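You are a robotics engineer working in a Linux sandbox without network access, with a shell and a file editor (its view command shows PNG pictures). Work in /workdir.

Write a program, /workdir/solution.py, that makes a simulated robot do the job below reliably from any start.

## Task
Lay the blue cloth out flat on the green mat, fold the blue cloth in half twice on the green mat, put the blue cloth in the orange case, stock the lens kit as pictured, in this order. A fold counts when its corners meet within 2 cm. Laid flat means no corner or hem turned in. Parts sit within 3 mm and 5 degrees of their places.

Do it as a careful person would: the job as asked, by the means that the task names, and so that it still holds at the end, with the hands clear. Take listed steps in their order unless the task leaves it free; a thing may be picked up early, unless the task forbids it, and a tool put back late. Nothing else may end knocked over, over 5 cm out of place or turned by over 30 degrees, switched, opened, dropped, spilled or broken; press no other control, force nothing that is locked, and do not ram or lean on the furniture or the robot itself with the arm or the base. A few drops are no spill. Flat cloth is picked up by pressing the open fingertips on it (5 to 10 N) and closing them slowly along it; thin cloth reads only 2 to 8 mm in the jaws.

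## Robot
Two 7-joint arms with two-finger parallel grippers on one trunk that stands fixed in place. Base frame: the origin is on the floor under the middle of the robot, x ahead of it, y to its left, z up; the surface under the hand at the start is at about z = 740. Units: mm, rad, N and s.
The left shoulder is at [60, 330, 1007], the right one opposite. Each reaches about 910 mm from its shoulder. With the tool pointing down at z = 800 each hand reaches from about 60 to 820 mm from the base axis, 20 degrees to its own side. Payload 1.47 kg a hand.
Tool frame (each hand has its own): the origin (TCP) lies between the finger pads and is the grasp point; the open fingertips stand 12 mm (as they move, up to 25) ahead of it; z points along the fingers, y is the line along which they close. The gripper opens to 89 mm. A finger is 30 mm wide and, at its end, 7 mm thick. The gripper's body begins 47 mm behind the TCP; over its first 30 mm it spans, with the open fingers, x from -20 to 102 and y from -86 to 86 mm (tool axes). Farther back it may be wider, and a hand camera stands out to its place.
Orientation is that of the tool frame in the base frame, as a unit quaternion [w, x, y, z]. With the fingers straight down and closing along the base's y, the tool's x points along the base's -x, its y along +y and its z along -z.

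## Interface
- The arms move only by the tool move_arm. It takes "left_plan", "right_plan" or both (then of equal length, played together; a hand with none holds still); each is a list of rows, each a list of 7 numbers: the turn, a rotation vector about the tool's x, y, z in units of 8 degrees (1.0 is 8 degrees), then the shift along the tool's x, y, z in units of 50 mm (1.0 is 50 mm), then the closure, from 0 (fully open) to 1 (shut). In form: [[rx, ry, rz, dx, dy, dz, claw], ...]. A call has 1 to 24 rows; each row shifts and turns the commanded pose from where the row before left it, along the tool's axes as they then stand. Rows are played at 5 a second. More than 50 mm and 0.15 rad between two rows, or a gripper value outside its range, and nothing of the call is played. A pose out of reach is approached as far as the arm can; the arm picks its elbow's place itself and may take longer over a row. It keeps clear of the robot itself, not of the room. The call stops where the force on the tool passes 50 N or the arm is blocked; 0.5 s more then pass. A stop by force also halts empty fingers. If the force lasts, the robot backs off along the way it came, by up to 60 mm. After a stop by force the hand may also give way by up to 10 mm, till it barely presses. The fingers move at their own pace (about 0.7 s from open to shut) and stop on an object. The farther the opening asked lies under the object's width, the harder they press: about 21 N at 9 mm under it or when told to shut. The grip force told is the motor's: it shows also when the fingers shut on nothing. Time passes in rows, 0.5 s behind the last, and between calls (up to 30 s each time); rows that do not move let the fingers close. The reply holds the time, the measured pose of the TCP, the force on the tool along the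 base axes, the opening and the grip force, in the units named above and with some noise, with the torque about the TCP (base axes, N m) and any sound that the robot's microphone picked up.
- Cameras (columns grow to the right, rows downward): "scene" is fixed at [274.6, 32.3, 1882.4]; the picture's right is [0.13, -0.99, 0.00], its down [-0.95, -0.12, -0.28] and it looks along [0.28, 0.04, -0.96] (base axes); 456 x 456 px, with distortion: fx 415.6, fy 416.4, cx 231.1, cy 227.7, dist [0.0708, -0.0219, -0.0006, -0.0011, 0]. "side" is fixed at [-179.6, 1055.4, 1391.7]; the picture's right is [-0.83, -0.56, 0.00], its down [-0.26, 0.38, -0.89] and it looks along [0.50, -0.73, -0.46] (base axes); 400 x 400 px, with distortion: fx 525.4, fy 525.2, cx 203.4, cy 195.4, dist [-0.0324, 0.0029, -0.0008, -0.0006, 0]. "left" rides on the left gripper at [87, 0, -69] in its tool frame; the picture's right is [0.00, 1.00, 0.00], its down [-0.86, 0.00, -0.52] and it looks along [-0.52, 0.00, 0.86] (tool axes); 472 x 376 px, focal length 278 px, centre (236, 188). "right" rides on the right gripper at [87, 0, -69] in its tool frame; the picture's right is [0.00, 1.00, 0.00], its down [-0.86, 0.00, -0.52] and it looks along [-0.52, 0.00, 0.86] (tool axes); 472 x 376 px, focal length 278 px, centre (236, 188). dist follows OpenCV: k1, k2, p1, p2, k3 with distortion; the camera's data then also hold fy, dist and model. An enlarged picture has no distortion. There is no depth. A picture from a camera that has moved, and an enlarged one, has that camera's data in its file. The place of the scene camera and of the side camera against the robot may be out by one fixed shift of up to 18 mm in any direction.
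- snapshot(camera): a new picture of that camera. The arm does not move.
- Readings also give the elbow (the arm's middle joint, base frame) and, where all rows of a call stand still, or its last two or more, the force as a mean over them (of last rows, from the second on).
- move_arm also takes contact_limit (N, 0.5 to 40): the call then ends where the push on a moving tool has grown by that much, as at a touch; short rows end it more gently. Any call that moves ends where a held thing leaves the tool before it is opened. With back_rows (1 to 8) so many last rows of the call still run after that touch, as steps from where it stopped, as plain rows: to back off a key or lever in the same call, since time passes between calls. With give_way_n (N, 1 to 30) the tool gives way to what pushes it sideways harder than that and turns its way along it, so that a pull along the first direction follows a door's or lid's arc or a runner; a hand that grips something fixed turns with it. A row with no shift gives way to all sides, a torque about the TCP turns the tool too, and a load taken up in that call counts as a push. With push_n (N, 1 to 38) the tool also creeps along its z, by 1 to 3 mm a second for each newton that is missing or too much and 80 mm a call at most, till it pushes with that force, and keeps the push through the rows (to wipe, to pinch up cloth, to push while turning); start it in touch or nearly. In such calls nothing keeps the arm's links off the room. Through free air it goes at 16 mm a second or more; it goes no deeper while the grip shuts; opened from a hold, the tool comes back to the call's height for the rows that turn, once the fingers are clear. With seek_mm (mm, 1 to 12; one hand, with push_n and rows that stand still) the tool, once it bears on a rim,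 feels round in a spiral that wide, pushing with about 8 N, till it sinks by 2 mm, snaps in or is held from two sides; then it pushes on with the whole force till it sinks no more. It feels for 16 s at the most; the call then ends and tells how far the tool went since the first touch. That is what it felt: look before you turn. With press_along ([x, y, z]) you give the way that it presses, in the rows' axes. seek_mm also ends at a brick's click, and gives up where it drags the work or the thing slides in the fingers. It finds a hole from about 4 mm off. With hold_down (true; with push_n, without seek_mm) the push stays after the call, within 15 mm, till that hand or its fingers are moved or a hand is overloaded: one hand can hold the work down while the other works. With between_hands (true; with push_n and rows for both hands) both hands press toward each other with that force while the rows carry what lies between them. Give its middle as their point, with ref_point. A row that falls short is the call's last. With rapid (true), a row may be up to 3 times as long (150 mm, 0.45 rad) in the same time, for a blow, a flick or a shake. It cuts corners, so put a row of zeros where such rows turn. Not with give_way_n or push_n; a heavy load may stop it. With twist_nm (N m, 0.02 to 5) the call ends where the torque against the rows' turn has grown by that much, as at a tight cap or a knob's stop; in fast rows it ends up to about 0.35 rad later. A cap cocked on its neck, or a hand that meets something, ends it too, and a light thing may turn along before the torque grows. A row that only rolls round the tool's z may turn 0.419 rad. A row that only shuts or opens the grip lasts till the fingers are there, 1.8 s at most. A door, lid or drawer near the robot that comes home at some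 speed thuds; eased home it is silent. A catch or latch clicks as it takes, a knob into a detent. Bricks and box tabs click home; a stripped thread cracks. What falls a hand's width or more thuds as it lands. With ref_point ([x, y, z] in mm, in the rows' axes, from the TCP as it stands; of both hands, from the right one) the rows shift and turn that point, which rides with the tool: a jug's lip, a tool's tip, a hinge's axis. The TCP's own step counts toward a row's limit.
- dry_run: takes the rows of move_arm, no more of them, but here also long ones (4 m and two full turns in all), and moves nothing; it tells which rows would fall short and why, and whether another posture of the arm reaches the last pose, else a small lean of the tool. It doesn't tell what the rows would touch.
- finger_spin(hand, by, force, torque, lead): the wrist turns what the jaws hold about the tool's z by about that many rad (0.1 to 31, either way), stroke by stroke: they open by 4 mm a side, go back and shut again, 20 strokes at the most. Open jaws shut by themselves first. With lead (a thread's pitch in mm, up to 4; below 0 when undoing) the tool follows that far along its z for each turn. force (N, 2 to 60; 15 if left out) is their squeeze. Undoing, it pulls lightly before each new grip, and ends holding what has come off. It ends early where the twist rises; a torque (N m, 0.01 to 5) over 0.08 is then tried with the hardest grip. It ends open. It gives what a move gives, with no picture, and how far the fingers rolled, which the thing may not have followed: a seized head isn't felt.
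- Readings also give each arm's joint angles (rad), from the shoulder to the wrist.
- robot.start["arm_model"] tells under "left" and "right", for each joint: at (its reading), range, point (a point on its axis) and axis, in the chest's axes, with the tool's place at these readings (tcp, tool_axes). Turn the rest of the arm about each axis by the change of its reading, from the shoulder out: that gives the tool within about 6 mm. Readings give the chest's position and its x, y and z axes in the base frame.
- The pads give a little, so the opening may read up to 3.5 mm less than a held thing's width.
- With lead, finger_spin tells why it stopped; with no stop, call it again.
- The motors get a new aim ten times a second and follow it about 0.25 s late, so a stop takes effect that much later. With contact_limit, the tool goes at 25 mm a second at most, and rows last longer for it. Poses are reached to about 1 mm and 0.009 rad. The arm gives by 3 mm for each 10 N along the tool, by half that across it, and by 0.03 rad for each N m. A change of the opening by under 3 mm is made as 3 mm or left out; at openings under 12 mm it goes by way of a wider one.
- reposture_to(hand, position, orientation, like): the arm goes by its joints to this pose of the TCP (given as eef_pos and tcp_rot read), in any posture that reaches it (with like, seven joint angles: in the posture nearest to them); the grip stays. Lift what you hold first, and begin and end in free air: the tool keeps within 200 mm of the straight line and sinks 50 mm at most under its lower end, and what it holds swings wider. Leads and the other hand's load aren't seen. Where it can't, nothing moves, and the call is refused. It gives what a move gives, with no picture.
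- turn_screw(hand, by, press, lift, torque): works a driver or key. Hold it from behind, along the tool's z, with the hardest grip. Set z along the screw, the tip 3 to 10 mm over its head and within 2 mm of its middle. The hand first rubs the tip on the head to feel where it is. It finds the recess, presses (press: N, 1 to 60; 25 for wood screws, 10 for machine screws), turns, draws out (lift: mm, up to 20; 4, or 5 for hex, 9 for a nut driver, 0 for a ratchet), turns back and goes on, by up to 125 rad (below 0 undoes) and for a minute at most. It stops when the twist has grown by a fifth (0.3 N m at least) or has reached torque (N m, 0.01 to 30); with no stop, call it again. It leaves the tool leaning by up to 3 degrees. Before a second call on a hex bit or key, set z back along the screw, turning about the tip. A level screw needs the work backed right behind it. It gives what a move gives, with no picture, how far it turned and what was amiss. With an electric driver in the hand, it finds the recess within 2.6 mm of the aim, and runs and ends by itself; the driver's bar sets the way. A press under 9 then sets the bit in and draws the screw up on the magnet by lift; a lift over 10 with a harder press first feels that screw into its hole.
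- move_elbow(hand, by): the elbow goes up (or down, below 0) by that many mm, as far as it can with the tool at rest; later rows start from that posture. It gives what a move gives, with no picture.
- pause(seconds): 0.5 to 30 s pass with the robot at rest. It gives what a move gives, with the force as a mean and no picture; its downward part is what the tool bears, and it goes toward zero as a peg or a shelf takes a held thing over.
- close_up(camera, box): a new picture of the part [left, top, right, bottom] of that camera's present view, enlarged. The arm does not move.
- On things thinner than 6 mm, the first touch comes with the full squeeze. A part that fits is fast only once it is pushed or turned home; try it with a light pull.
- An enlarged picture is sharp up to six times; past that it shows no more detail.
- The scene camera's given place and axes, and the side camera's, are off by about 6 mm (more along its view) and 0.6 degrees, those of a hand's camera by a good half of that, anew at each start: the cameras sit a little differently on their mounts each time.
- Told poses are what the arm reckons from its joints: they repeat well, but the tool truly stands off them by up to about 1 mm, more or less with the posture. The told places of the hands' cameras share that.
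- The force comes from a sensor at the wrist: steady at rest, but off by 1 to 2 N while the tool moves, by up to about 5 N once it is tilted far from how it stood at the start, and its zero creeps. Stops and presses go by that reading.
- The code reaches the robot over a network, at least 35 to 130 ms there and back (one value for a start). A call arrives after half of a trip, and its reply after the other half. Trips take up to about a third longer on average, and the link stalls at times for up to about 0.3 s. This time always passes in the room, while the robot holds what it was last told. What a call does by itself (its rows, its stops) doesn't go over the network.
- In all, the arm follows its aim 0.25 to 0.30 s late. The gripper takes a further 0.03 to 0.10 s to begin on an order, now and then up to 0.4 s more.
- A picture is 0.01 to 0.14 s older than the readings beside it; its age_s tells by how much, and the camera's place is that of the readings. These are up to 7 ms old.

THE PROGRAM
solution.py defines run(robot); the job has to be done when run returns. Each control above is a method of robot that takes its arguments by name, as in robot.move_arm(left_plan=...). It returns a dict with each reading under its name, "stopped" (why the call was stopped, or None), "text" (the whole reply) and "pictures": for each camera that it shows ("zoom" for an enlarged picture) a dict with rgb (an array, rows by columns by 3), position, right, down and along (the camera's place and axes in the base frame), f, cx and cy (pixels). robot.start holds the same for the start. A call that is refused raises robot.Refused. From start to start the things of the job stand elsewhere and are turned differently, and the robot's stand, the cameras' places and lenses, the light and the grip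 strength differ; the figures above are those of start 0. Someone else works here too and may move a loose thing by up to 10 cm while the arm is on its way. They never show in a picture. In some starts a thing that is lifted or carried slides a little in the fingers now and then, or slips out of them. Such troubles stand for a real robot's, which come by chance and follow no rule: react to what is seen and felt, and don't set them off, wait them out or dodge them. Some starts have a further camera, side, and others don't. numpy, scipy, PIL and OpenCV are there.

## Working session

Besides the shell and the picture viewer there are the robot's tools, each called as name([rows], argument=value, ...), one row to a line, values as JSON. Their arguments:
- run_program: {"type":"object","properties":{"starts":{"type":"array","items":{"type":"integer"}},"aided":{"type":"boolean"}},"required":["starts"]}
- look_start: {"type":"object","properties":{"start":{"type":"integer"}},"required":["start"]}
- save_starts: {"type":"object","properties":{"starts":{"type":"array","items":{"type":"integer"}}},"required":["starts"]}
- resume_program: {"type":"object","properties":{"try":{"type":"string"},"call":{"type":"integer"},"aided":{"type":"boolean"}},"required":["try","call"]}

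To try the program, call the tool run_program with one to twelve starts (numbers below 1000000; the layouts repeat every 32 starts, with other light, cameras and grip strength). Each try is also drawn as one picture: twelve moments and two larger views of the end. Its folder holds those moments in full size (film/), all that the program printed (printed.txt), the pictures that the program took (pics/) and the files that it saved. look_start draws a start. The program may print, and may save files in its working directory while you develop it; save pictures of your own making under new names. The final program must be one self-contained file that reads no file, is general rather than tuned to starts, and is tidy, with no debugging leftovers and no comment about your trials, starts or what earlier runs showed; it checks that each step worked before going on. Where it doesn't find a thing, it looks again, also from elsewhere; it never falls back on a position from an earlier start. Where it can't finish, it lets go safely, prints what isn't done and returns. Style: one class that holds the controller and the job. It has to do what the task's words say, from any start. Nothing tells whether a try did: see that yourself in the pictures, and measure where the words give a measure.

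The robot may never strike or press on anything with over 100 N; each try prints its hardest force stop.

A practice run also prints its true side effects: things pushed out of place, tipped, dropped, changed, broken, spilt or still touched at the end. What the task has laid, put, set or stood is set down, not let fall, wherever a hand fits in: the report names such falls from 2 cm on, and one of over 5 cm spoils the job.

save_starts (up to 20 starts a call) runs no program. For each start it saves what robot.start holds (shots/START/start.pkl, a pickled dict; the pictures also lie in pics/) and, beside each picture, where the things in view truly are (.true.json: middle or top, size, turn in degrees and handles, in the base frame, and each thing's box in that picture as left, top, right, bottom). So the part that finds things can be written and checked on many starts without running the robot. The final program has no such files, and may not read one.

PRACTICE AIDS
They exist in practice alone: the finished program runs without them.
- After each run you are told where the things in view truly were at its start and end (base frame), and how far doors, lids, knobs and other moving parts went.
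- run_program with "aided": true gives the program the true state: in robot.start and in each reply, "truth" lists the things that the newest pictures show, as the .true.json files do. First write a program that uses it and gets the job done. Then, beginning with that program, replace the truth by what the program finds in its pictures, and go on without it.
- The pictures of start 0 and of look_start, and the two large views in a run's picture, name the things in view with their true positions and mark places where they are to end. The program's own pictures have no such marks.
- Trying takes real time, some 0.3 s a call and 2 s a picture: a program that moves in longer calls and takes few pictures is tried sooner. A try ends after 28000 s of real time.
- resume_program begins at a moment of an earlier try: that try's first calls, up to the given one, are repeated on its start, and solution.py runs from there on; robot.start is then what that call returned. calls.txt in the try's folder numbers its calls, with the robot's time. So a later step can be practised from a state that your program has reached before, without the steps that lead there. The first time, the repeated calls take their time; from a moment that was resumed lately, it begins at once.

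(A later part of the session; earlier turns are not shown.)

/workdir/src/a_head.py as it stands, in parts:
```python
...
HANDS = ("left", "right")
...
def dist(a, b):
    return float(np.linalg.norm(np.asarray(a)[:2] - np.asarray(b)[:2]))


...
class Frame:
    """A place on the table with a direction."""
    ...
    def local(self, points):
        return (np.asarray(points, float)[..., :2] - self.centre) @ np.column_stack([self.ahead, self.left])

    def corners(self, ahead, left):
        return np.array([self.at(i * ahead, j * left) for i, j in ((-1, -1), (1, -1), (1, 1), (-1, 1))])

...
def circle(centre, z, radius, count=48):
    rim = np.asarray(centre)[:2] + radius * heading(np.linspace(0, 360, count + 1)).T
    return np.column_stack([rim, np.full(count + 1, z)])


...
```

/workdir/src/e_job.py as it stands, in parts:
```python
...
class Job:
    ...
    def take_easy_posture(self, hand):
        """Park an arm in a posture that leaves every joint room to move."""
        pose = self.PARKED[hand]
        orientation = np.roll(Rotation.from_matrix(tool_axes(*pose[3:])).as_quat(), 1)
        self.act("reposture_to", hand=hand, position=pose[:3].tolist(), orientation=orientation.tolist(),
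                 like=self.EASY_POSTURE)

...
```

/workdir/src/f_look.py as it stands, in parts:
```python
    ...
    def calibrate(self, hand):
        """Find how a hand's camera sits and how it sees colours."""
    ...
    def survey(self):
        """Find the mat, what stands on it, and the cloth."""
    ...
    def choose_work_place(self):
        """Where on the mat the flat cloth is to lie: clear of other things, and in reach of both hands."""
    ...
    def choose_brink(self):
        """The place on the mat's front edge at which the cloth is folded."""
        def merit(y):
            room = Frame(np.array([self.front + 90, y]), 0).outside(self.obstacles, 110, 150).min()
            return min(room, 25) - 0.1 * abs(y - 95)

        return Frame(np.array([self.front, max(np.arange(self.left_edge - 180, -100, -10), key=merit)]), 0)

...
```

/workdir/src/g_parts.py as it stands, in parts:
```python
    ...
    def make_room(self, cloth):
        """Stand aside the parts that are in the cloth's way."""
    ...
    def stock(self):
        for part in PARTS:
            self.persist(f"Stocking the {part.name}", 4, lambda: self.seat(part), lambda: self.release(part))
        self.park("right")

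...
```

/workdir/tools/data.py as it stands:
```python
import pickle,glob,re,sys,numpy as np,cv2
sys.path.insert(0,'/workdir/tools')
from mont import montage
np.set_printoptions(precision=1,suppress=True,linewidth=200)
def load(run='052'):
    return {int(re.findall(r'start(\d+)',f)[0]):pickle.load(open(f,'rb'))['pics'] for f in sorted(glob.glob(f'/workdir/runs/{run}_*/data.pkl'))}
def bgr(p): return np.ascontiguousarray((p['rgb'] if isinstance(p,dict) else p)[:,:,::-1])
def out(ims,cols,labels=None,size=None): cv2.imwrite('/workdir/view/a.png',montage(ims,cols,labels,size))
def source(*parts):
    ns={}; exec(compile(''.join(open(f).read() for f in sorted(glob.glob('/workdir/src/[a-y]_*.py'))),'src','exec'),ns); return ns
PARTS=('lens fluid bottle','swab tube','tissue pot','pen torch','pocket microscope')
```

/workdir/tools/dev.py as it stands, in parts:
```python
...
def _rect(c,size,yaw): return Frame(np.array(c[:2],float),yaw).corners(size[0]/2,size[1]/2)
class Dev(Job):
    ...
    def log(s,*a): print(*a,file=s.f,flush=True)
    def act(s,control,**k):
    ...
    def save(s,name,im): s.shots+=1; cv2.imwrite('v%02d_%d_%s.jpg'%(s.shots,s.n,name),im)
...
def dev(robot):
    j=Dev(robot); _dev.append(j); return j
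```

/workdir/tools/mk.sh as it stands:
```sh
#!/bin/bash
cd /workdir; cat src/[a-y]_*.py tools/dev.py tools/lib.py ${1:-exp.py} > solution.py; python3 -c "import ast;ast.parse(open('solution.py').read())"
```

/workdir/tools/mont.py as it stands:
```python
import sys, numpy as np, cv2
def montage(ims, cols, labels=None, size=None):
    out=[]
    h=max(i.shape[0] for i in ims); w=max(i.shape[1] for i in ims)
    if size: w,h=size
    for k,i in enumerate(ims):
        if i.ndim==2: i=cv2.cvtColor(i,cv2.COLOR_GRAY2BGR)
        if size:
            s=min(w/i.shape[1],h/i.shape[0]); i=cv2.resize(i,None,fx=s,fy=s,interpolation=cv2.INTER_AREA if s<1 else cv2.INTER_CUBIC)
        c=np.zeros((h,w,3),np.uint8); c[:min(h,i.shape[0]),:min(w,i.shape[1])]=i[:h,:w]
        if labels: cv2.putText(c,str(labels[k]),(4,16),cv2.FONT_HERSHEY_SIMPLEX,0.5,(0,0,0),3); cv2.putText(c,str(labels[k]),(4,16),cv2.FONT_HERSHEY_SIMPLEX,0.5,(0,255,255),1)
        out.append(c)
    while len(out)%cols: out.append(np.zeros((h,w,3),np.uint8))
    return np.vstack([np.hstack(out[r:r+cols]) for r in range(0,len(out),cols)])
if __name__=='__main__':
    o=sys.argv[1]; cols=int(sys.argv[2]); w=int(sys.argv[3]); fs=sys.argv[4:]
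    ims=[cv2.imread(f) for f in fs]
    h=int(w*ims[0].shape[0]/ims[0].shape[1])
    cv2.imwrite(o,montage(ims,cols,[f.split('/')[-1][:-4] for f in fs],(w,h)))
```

View /workdir/view/a.png

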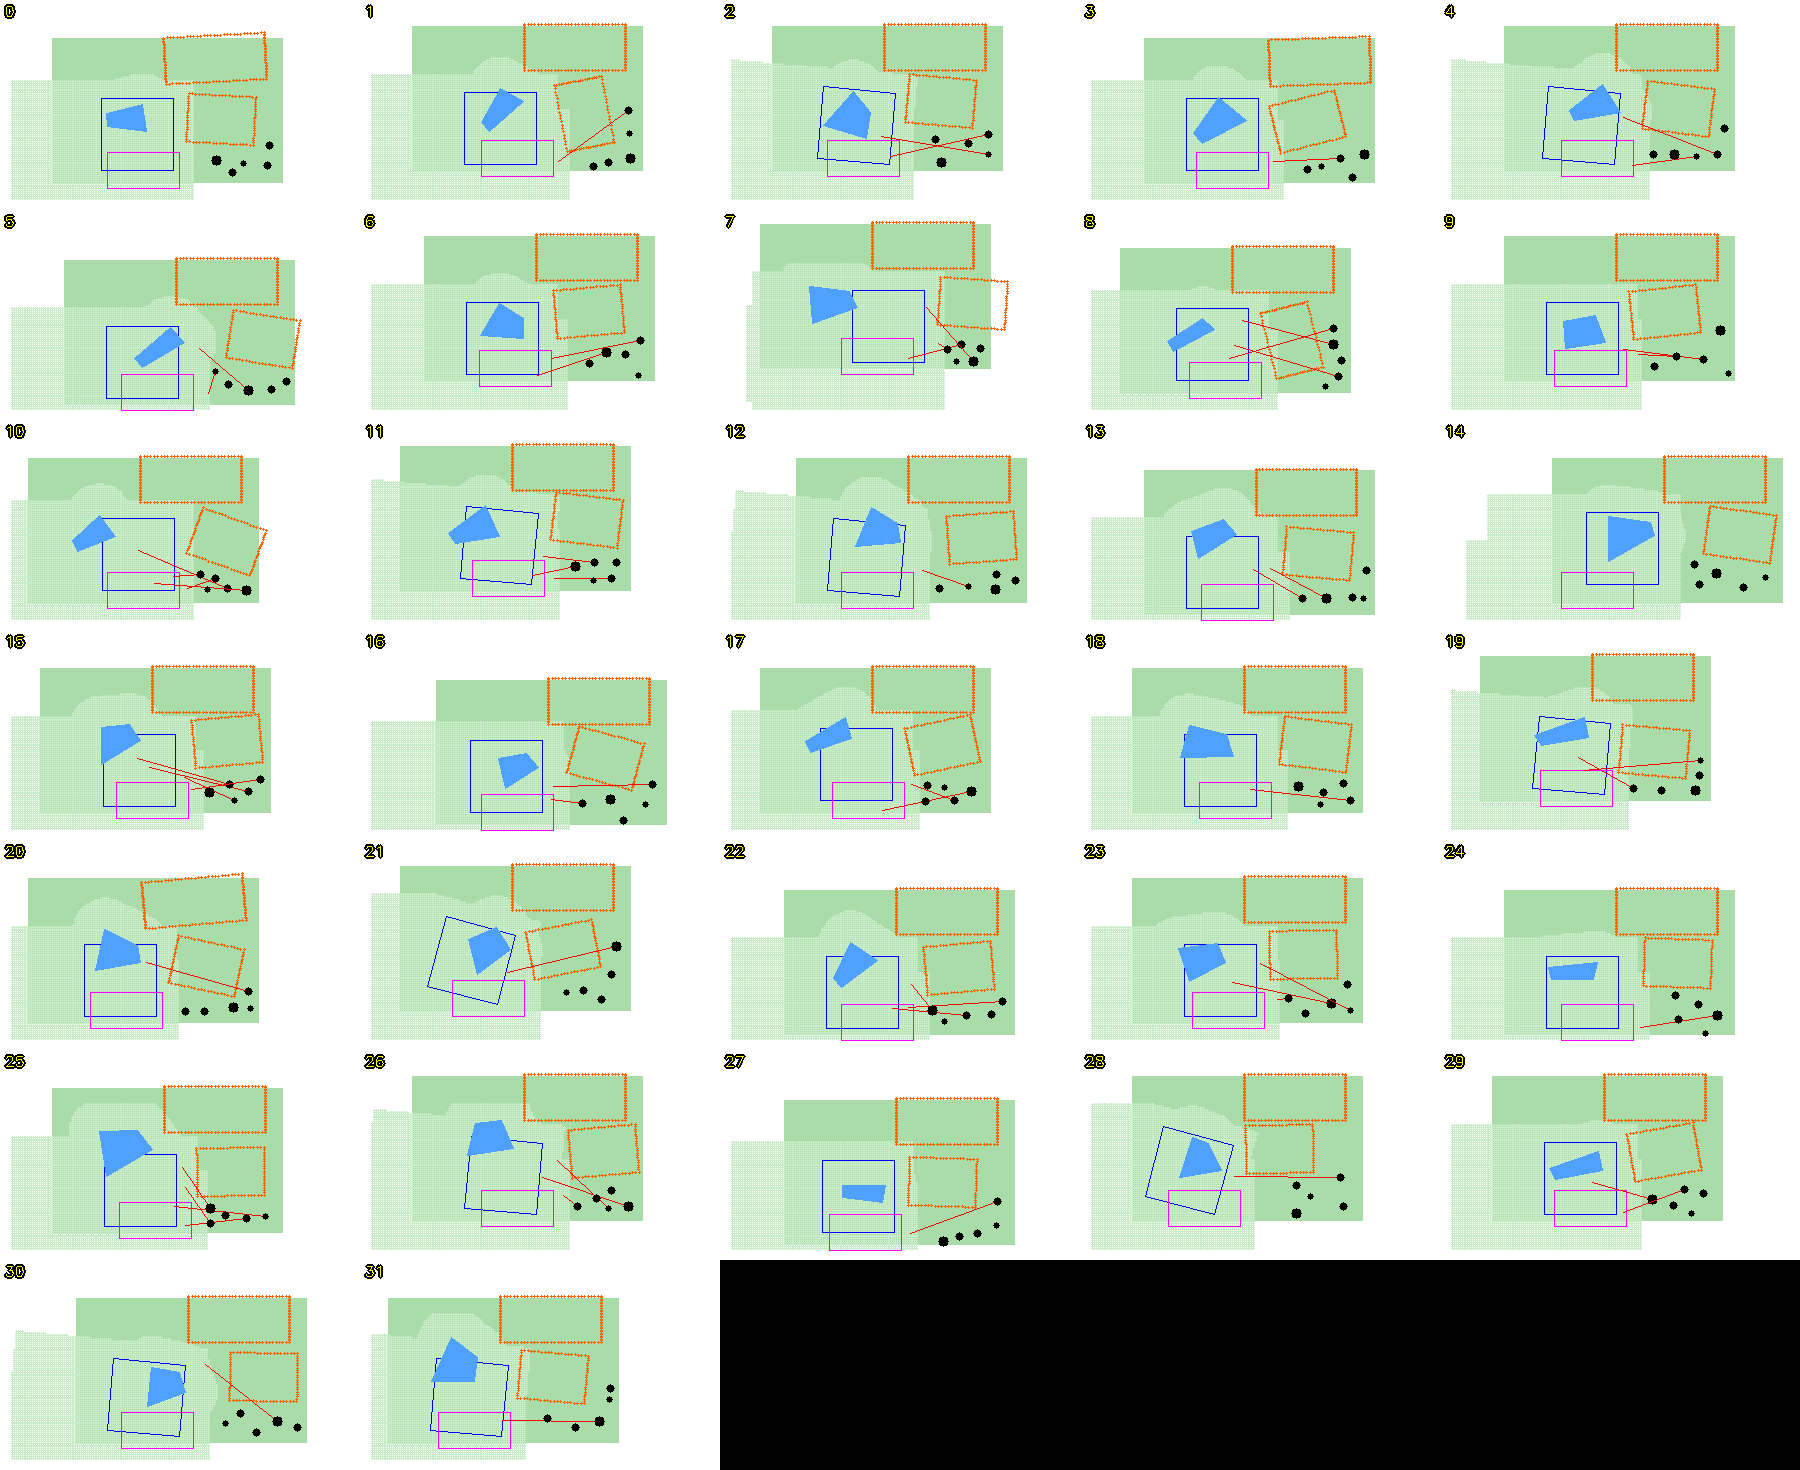

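```bash
cd /workdir && cat > exp.py <<'E'
def run(robot):
    j=dev(robot); out=[]
    def err(p): return '%.1f'%dist(j.parts[p],j.T[p.name]['centre']) if p.name in j.T else '?'
    try:
        for h in HANDS: j.take_easy_posture(h)
        for h in HANDS: j.calibrate(h)
        cloth=j.survey(); m=j.T['green mat']; M=_rect(m['top'],m['size'],m['yaw'])
        out.append(['%.0f'%v for v in (j.front-M[:,0].min(),j.right_edge-M[:,1].min(),j.left_edge-M[:,1].max())]); out.append([err(p) for p in PARTS])
        j.work=j.choose_work_place(); j.brink=j.choose_brink(); j.log(j.work,j.brink,j.cameras)
        im=np.full((640,1400,3),255,np.uint8); P=lambda p:np.round(np.stack([700-np.asarray(p)[...,1],900-np.asarray(p)[...,0]],-1)).astype(np.int32)
        cv2.polylines(im,[P(j.mat(0)),P(j.work.corners(150,150)),P(cloth.outline)],True,(0,150,0),3)
        for p in P(j.obstacles): cv2.circle(im,tuple(map(int,p)),4,(0,0,255),-1)
        j.save('map',im)
        j.make_room(cloth); j.log('## room made')
        j.stock(); j.act('snapshot',camera='scene')
        c=j.T['lens kit case']; C=Frame(np.array(c['centre'][:2]),c['yaw'])
        out.append([(np.round(C.local(j.T[p.name]['centre'])-[HOLE_ROW,p.hole]).astype(int).tolist(),int(j.T[p.name]['foot_top_z'][0]-740),j.T[p.name]['tilt']) for p in PARTS if p.name in j.T])
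    except Exception as e:
        import traceback; j.log(traceback.format_exc()); out.append(repr(e))
    print(str(out).replace("'","").replace(' ',''),'%.0f'%(_time.time()-j.t0))
E
tools/mk.sh
```

```text
(no output)
```

run_program(starts=[7,10], aided=true)

```text
start 7: the program ran to its end; ended at 270 s after 142 calls; force stops 0; side effects: none; picture: runs/053_start7/film.png
truly, at the start (base frame, mm): blue cloth middle [741.0, 313.0, 760.0], its own corners [[676.0, 399.0, 741.0], [698.0, 289.0, 741.0], [721.0, 180.0, 741.0], [765.0, 347.0, 741.0]], 24% lying open; green mat top [775.0, 105.0, 740.0], turned 90.0 degrees; orange case top [735.0, -340.0, 744.0], turned -94.0 degrees; lens kit case middle [738.0, -301.0, 754.0], turned 86.0 degrees; lens fluid bottle middle [572.0, -157.0, 778.0], turned -170.0 degrees; swab tube middle [508.0, -32.0, 781.0], turned -102.0 degrees; tissue pot middle [720.0, -107.0, 763.0], turned 33.0 degrees; pen torch middle [496.0, -235.0, 772.0], turned -123.0 degrees; pocket microscope middle [548.0, -332.0, 764.0], turned 32.0 degrees; guide frame middle [685.0, -620.0, 745.0], turned -94.0 degrees
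truly, at the end (base frame, mm): blue cloth middle [741.0, 313.0, 760.0], its own corners [[676.0, 399.0, 741.0], [698.0, 289.0, 741.0], [721.0, 180.0, 741.0], [765.0, 347.0, 741.0]], 24% lying open; green mat top [775.0, 105.0, 740.0], turned 90.0 degrees; orange case top [735.0, -344.0, 744.0], turned -93.0 degrees; lens kit case middle [737.0, -305.0, 754.0], turned 87.0 degrees; lens fluid bottle middle [671.0, -203.0, 782.0], turned 167.0 degrees; swab tube middle [708.0, -206.0, 785.0], turned -128.0 degrees; tissue pot middle [751.0, -209.0, 767.0], turned -39.0 degrees; pen torch middle [790.0, -211.0, 776.0], turned -140.0 degrees; pocket microscope middle [820.0, -213.0, 768.0], turned 27.0 degrees
Stocking the swab tube: the swab tube does not sit in its hole.
[[-3,-3,1],[2.7,3.8,3.0,3.6,4.0],[([0,-1],4,0),([-1,1],4,0),([-2,-1],4,0),([-2,-2],4,0),([-2,-1],4,0)]] 217

start 10: the program ran to its end; ended at 237 s after 136 calls; force stops 0; side effects: none; picture: runs/053_start10/film.png
truly, at the start (base frame, mm): blue cloth middle [644.0, 365.0, 760.0], its own corners [[626.0, 452.0, 743.0], [592.0, 360.0, 742.0], [576.0, 297.0, 741.0], [697.0, 345.0, 741.0]], 21% lying open; green mat top [675.0, 155.0, 740.0], turned 90.0 degrees; orange case top [606.0, -228.0, 744.0], turned -110.0 degrees; lens kit case middle [619.0, -192.0, 754.0], turned 70.0 degrees; lens fluid bottle middle [477.0, 29.0, 778.0], turned -90.0 degrees; swab tube middle [584.0, 174.0, 781.0], turned -170.0 degrees; tissue pot middle [447.0, 108.0, 763.0], turned -30.0 degrees; pen torch middle [422.0, -111.0, 772.0], turned 33.0 degrees; pocket microscope middle [427.0, -30.0, 764.0], turned -100.0 degrees
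truly, at the end (base frame, mm): blue cloth middle [644.0, 365.0, 760.0], its own corners [[626.0, 452.0, 743.0], [592.0, 360.0, 742.0], [576.0, 297.0, 741.0], [697.0, 345.0, 741.0]], 21% lying open; green mat top [675.0, 155.0, 740.0], turned 90.0 degrees; orange case top [606.0, -228.0, 744.0], turned -110.0 degrees; lens kit case middle [619.0, -192.0, 754.0], turned 70.0 degrees; lens fluid bottle middle [583.0, -73.0, 782.0], turned -151.0 degrees; swab tube middle [621.0, -87.0, 785.0], turned 105.0 degrees; tissue pot middle [659.0, -102.0, 767.0], turned -70.0 degrees; pen torch middle [695.0, -115.0, 776.0], turned -20.0 degrees; pocket microscope middle [725.0, -127.0, 768.0], turned -160.0 degrees; guide frame middle [585.0, -570.0, 745.0], turned -94.0 degrees
[[-9,-1,3],[1.8,4.5,5.6,5.0,5.1],[([1,2],4,0),([1,0],4,0),([0,1],4,0),([0,1],4,0),([-1,0],4,0)]] 181
```

```bash
cd /workdir && ls runs | tail -3 && sed -n '/room made/,$p' runs/053_start7/log.txt | grep -v -E "snapshot|close_up" | cut -c1-170 | head -90
```

```text
052_start63
053_start10
053_start7
## room made
53 t116 move<hover<locate R[542, -197, 131, 85, 0, 0] F[0, 0, 0] w88.9 
56 t117 move<pick<seat R[540, -199, 89, 86, 0, 0] F[0, 0, 0] w53.5 
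57 t120 feel<pick<seat R[541, -199, 29, 86, 0, 0] F[0, -1, 0] w53.5 
58 t122 set_jaws<pick<seat R[541, -199, 29, 86, 0, 0] F[0, 0, 0] w31.1 
59 t123 move<pick<seat R[540, -199, 130, 86, 0, 0] F[0, -1, -1] w31.1 
60 t127 move<bring<sight_hole R[674, -199, 130, -5, 0, 0] F[0, 0, -1] w31.1 
62 t128 move<seat<<lambda> R[673, -199, 73, -5, 0, 0] F[0, 0, -1] w31.1 
63 t131 feel<seat<<lambda> R[673, -199, 33, -5, 0, 0] F[0, 0, 0] w31.1 stopped in row 11 (right hand): the force on the tool changed by as much as was asked; the commande
64 t132 set_jaws<release<seat R[673, -199, 33, -5, 0, 0] F[0, 0, 0] w45.8 
65 t134 move<release<seat R[673, -199, 130, -5, 0, 0] F[0, 0, 0] w45.8 
67 t136 move<hover<locate R[572, -248, 160, 9, 0, 0] F[0, 0, 0] w88.5 
70 t138 move<pick<seat R[571, -248, 95, 10, 0, 0] F[0, 0, 0] w49.7 
71 t140 feel<pick<seat R[571, -248, 59, 9, 0, 0] F[0, 0, 0] w49.3 
72 t141 set_jaws<pick<seat R[571, -248, 59, 9, 0, 0] F[0, 0, 0] w26.9 
73 t143 move<pick<seat R[571, -248, 160, 9, 0, 0] F[0, 0, -1] w26.9 
74 t144 move<bring<sight_hole R[713, -201, 160, -5, 0, 0] F[0, -1, 0] w26.9 
76 t146 move<seat<<lambda> R[712, -202, 103, -4, 0, 0] F[0, -1, 0] w26.9 
77 t148 feel<seat<<lambda> R[712, -202, 82, -4, 0, 0] F[0, 0, 0] w26.9 stopped in row 7 (right hand): the force on the tool changed by as much as was asked; the commanded
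78 t166 seat<<lambda><stock R[706, -207, 63, -4, 1, 0] F[3, 0, 8] w26.9 
79 t168 set_jaws<release<seat R[706, -207, 62, -4, 1, 0] F[0, 0, 0] w41.3 
80 t170 move<release<seat R[704, -206, 151, -4, 0, 0] F[0, 0, 0] w41.3 
82 t170 set_jaws<release<<lambda> R[704, -206, 151, -4, 0, 0] F[0, 0, 0] w41.3 
83 t171 move<release<<lambda> R[705, -206, 160, -4, 0, 0] F[0, 0, 0] w41.3 
84 t173 move<hover<locate R[713, -202, 161, -9, 0, 0] F[0, 0, 0] w88.9 
87 t175 move<pick<seat R[708, -206, 94, -9, 0, 0] F[0, 0, 0] w48.6 
88 t177 feel<pick<seat R[708, -205, 60, -9, 0, 0] F[0, -1, 0] w48.6 
89 t178 set_jaws<pick<seat R[707, -205, 60, -8, 0, 0] F[0, 0, 0] w26.2 
90 t180 move<pick<seat R[707, -207, 160, -9, 0, 0] F[0, 0, 0] w26.2 
91 t180 move<bring<sight_hole R[712, -201, 160, -5, 0, 0] F[0, 0, 0] w26.2 
93 t182 move<seat<<lambda> R[711, -205, 102, -4, 0, 0] F[0, 0, 0] w26.2 
94 t184 feel<seat<<lambda> R[711, -206, 79, -4, 0, 0] F[0, 0, 0] w26.2 stopped in row 8 (right hand): the force on the tool changed by as much as was asked; the commanded
95 t203 seat<<lambda><stock R[706, -205, 59, -4, 0, 0] F[0, 0, 1] w25.9 stopped in row 3 (right hand): it sank and bears again, or is held from two sides; the commanded p
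96 t204 set_jaws<release<seat R[706, -205, 59, -4, 0, 0] F[0, 0, 0] w40.9 
97 t206 move<release<seat R[706, -205, 159, -4, 0, 0] F[0, 0, 0] w41.3 
99 t209 move<hover<locate R[496, -291, 128, -45, 10, 0] F[0, 0, 0] w88.9 
102 t211 move<pick<seat R[496, -292, 56, -46, 10, 0] F[0, 0, 0] w60.9 
103 t213 feel<pick<seat R[498, -291, 27, -46, 10, 0] F[0, 0, 0] w60.9 
104 t215 set_jaws<pick<seat R[498, -291, 27, -46, 10, 0] F[0, 0, 0] w38.5 
105 t216 move<pick<seat R[498, -291, 127, -46, 10, 0] F[0, 0, 0] w38.5 
106 t220 move<bring<sight_hole R[743, -209, 127, -5, 10, 0] F[0, 0, -1] w38.5 
108 t221 move<seat<<lambda> R[742, -207, 70, -5, 10, 0] F[0, 0, 0] w38.5 
109 t224 feel<seat<<lambda> R[743, -208, 31, -5, 10, 0] F[0, 0, 0] w38.5 stopped in row 11 (right hand): the force on the tool changed by as much as was asked; the comman
110 t226 set_jaws<release<seat R[743, -208, 31, -5, 10, 0] F[0, 0, 0] w52.8 
111 t227 move<release<seat R[742, -208, 129, -5, 10, 0] F[0, 0, 0] w52.8 
113 t229 move<hover<locate R[491, -238, 141, 12, 15, 0] F[0, 0, -1] w88.9 
116 t231 move<pick<seat R[488, -238, 74, 12, 15, 0] F[0, 0, 0] w41.3 
117 t233 feel<pick<seat R[488, -237, 40, 12, 15, 0] F[0, 0, -1] w41.3 
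118 t234 set_jaws<pick<seat R[488, -237, 40, 12, 15, 0] F[0, 0, -1] w18.9 
119 t237 move<pick<seat R[488, -237, 139, 12, 15, 0] F[0, 0, 0] w18.9 
120 t239 move<bring<sight_hole R[782, -210, 141, -5, 15, 0] F[0, 0, 0] w18.9 
122 t241 move<seat<<lambda> R[782, -211, 83, -5, 15, 0] F[0, 0, -1] w18.9 
123 t244 feel<seat<<lambda> R[782, -210, 44, -5, 15, 0] F[0, 0, 0] w18.9 stopped in row 11 (right hand): the force on the tool changed by as much as was asked; the comman
124 t245 set_jaws<release<seat R[782, -210, 44, -5, 15, 0] F[0, 0, 0] w33.2 
125 t247 move<release<seat R[781, -210, 142, -5, 15, 0] F[0, 0, -1] w33.2 
127 t250 move<hover<locate R[547, -333, 125, 0, 25, 0] F[0, 0, 0] w88.9 
130 t252 move<pick<seat R[543, -332, 58, 0, 25, 0] F[0, 0, 0] w47.2 
131 t254 feel<pick<seat R[543, -331, 26, 0, 25, 0] F[0, 0, 0] w47.2 
132 t255 set_jaws<pick<seat R[543, -331, 26, 0, 25, 0] F[0, 1, 0] w24.5 
133 t257 move<pick<seat R[543, -332, 126, 0, 25, 0] F[0, 0, 0] w24.5 
134 t259 move<bring<sight_hole R[816, -212, 127, -4, 25, 0] F[0, 0, 0] w24.5 
136 t261 move<seat<<lambda> R[815, -212, 68, -4, 25, 0] F[0, 0, 0] w24.5 
137 t264 feel<seat<<lambda> R[815, -212, 30, -5, 25, 0] F[1, 0, 0] w24.5 stopped in row 11 (right hand): the force on the tool changed by as much as was asked; the comman
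138 t265 set_jaws<release<seat R[815, -212, 30, -5, 25, 0] F[0, 0, 0] w39.2 
139 t267 move<release<seat R[815, -212, 130, -5, 25, 0] F[0, 0, 0] w39.2 
141 t270 move<park<stock R[380, -330, 295, 20, 0, 0] F[0, 0, 0] w39.2 
```

View /workdir/runs/053_start7/film.png

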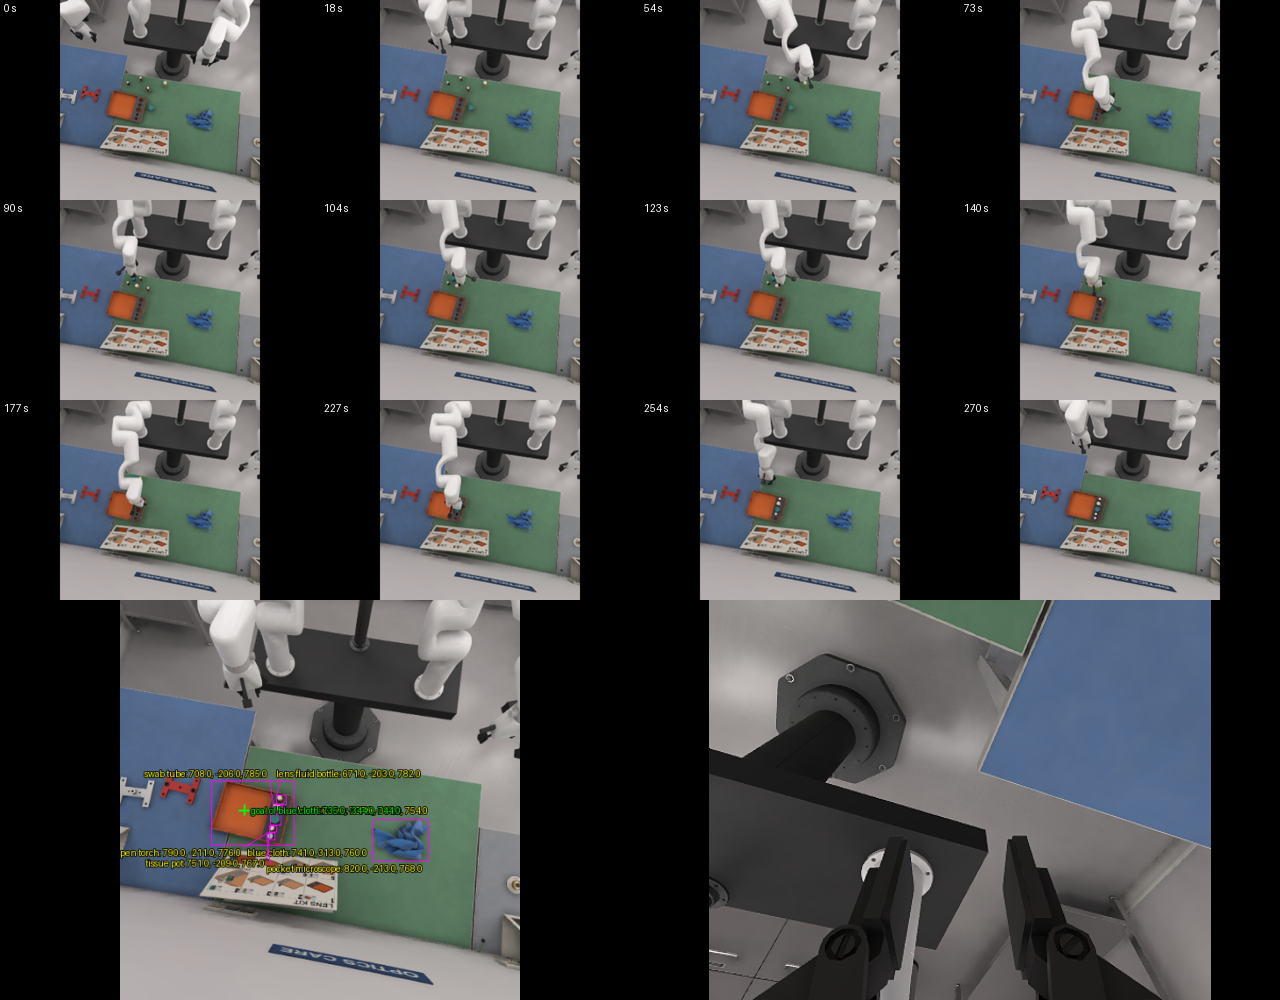

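```bash
cd /workdir && ls runs/053_start7/pics | grep png | tr '\n' ' ' && python3 - <<'P'
import sys,glob; sys.path.insert(0,'tools')
from data import *
fs=[f for f in sorted(glob.glob('runs/053_start7/pics/*.png'))][-28:]
out([cv2.imread(f) for f in fs],6,[f.split('/')[-1] for f in fs],(315,250))
P
```

```text
000_left.png 000_right.png 000_scene.png 000_side.png 005_left.png 009_right.png 013_left.png 017_right.png 019_right.png 022_right.png 023_zoom.png 037_right.png 038_zoom.png 052_right.png 053_zoom.png 069_right.png 070_zoom.png 077_zoom.png 083_zoom.png 085_right.png 086_zoom.png 093_zoom.png 101_zoom.png 105_right.png 106_zoom.png 113_zoom.png 120_zoom.png 122_right.png 123_zoom.png 130_zoom.png 136_zoom.png 138_right.png 139_zoom.png 146_zoom.png 151_zoom.png 153_right.png 154_zoom.png 161_zoom.png 166_zoom.png 169_scene.png 
```

View /workdir/view/a.png

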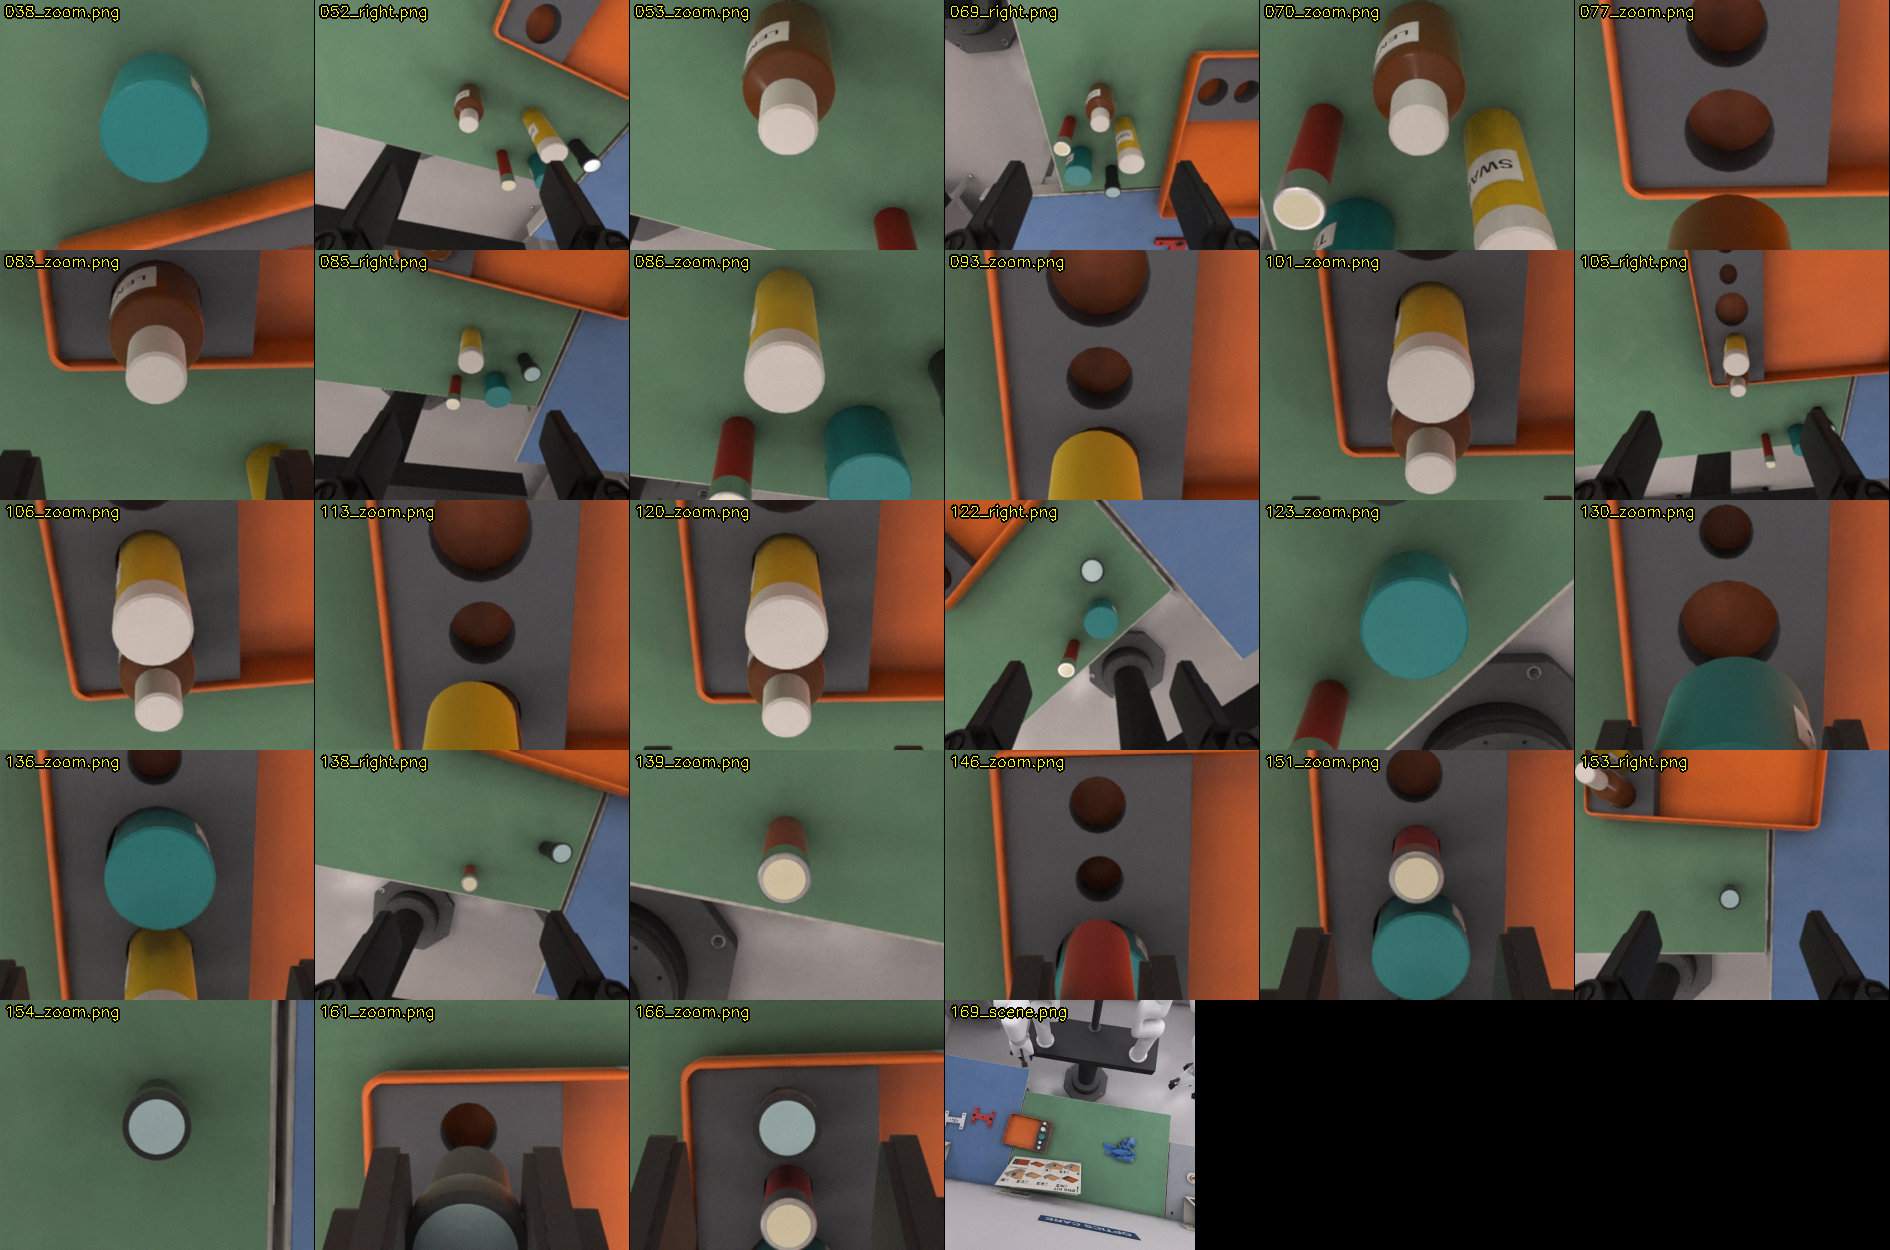

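```bash
cd /workdir && grep -n "Frame" runs/053_start7/log.txt runs/053_start10/log.txt | cut -c1-420; cat runs/053_start7/pics/093_zoom.json; ls runs/053_start7/pics | grep 093; ls runs/053_start10/pics | grep png | tr '\n' ' '
```

```text
runs/053_start7/log.txt:16:Frame(centre=array([637.,  51.]), angle=0) Frame(centre=array([462.,  96.]), angle=0) {'left': (array([-2.7, -3.7, -0.3,  0.1,  0.1,  0.1]), array([ 78., 108.,  86.])), 'right': (array([ 0.8,  0.7, -1.1,  0.5, -0. ,  0.1]), array([ 92., 120.,  93.]))}
runs/053_start10/log.txt:16:Frame(centre=array([556., 178.]), angle=0) Frame(centre=array([356., 148.]), angle=0) {'left': (array([-1.5, -1.8,  0.4,  0. , -0.1, -0.3]), array([112., 154., 122.])), 'right': (array([ 1.3, -0.6,  1.8,  0.1,  0.1, -0. ]), array([ 92., 121.,  95.]))}
{"position": [799.3, -209.1, 993.9], "right": [-0.0798, -0.9969, -0.0058], "down": [-0.8537, 0.0654, 0.5165], "along": [-0.5145, 0.0462, -0.8562], "f": 872.6, "cx": 232.9, "cy": 347.8, "age_s": 0.13}093_zoom.json
093_zoom.png
000_left.png 000_right.png 000_scene.png 000_side.png 005_left.png 009_right.png 013_left.png 017_right.png 019_right.png 022_right.png 023_zoom.png 037_right.png 038_zoom.png 052_right.png 053_zoom.png 067_right.png 068_zoom.png 082_right.png 083_zoom.png 091_zoom.png 097_zoom.png 099_right.png 100_zoom.png 107_zoom.png 113_zoom.png 115_right.png 116_zoom.png 123_zoom.png 129_zoom.png 131_right.png 132_zoom.png 139_zoom.png 144_zoom.png 146_right.png 147_zoom.png 154_zoom.png 160_zoom.png 162_scene.png 
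```

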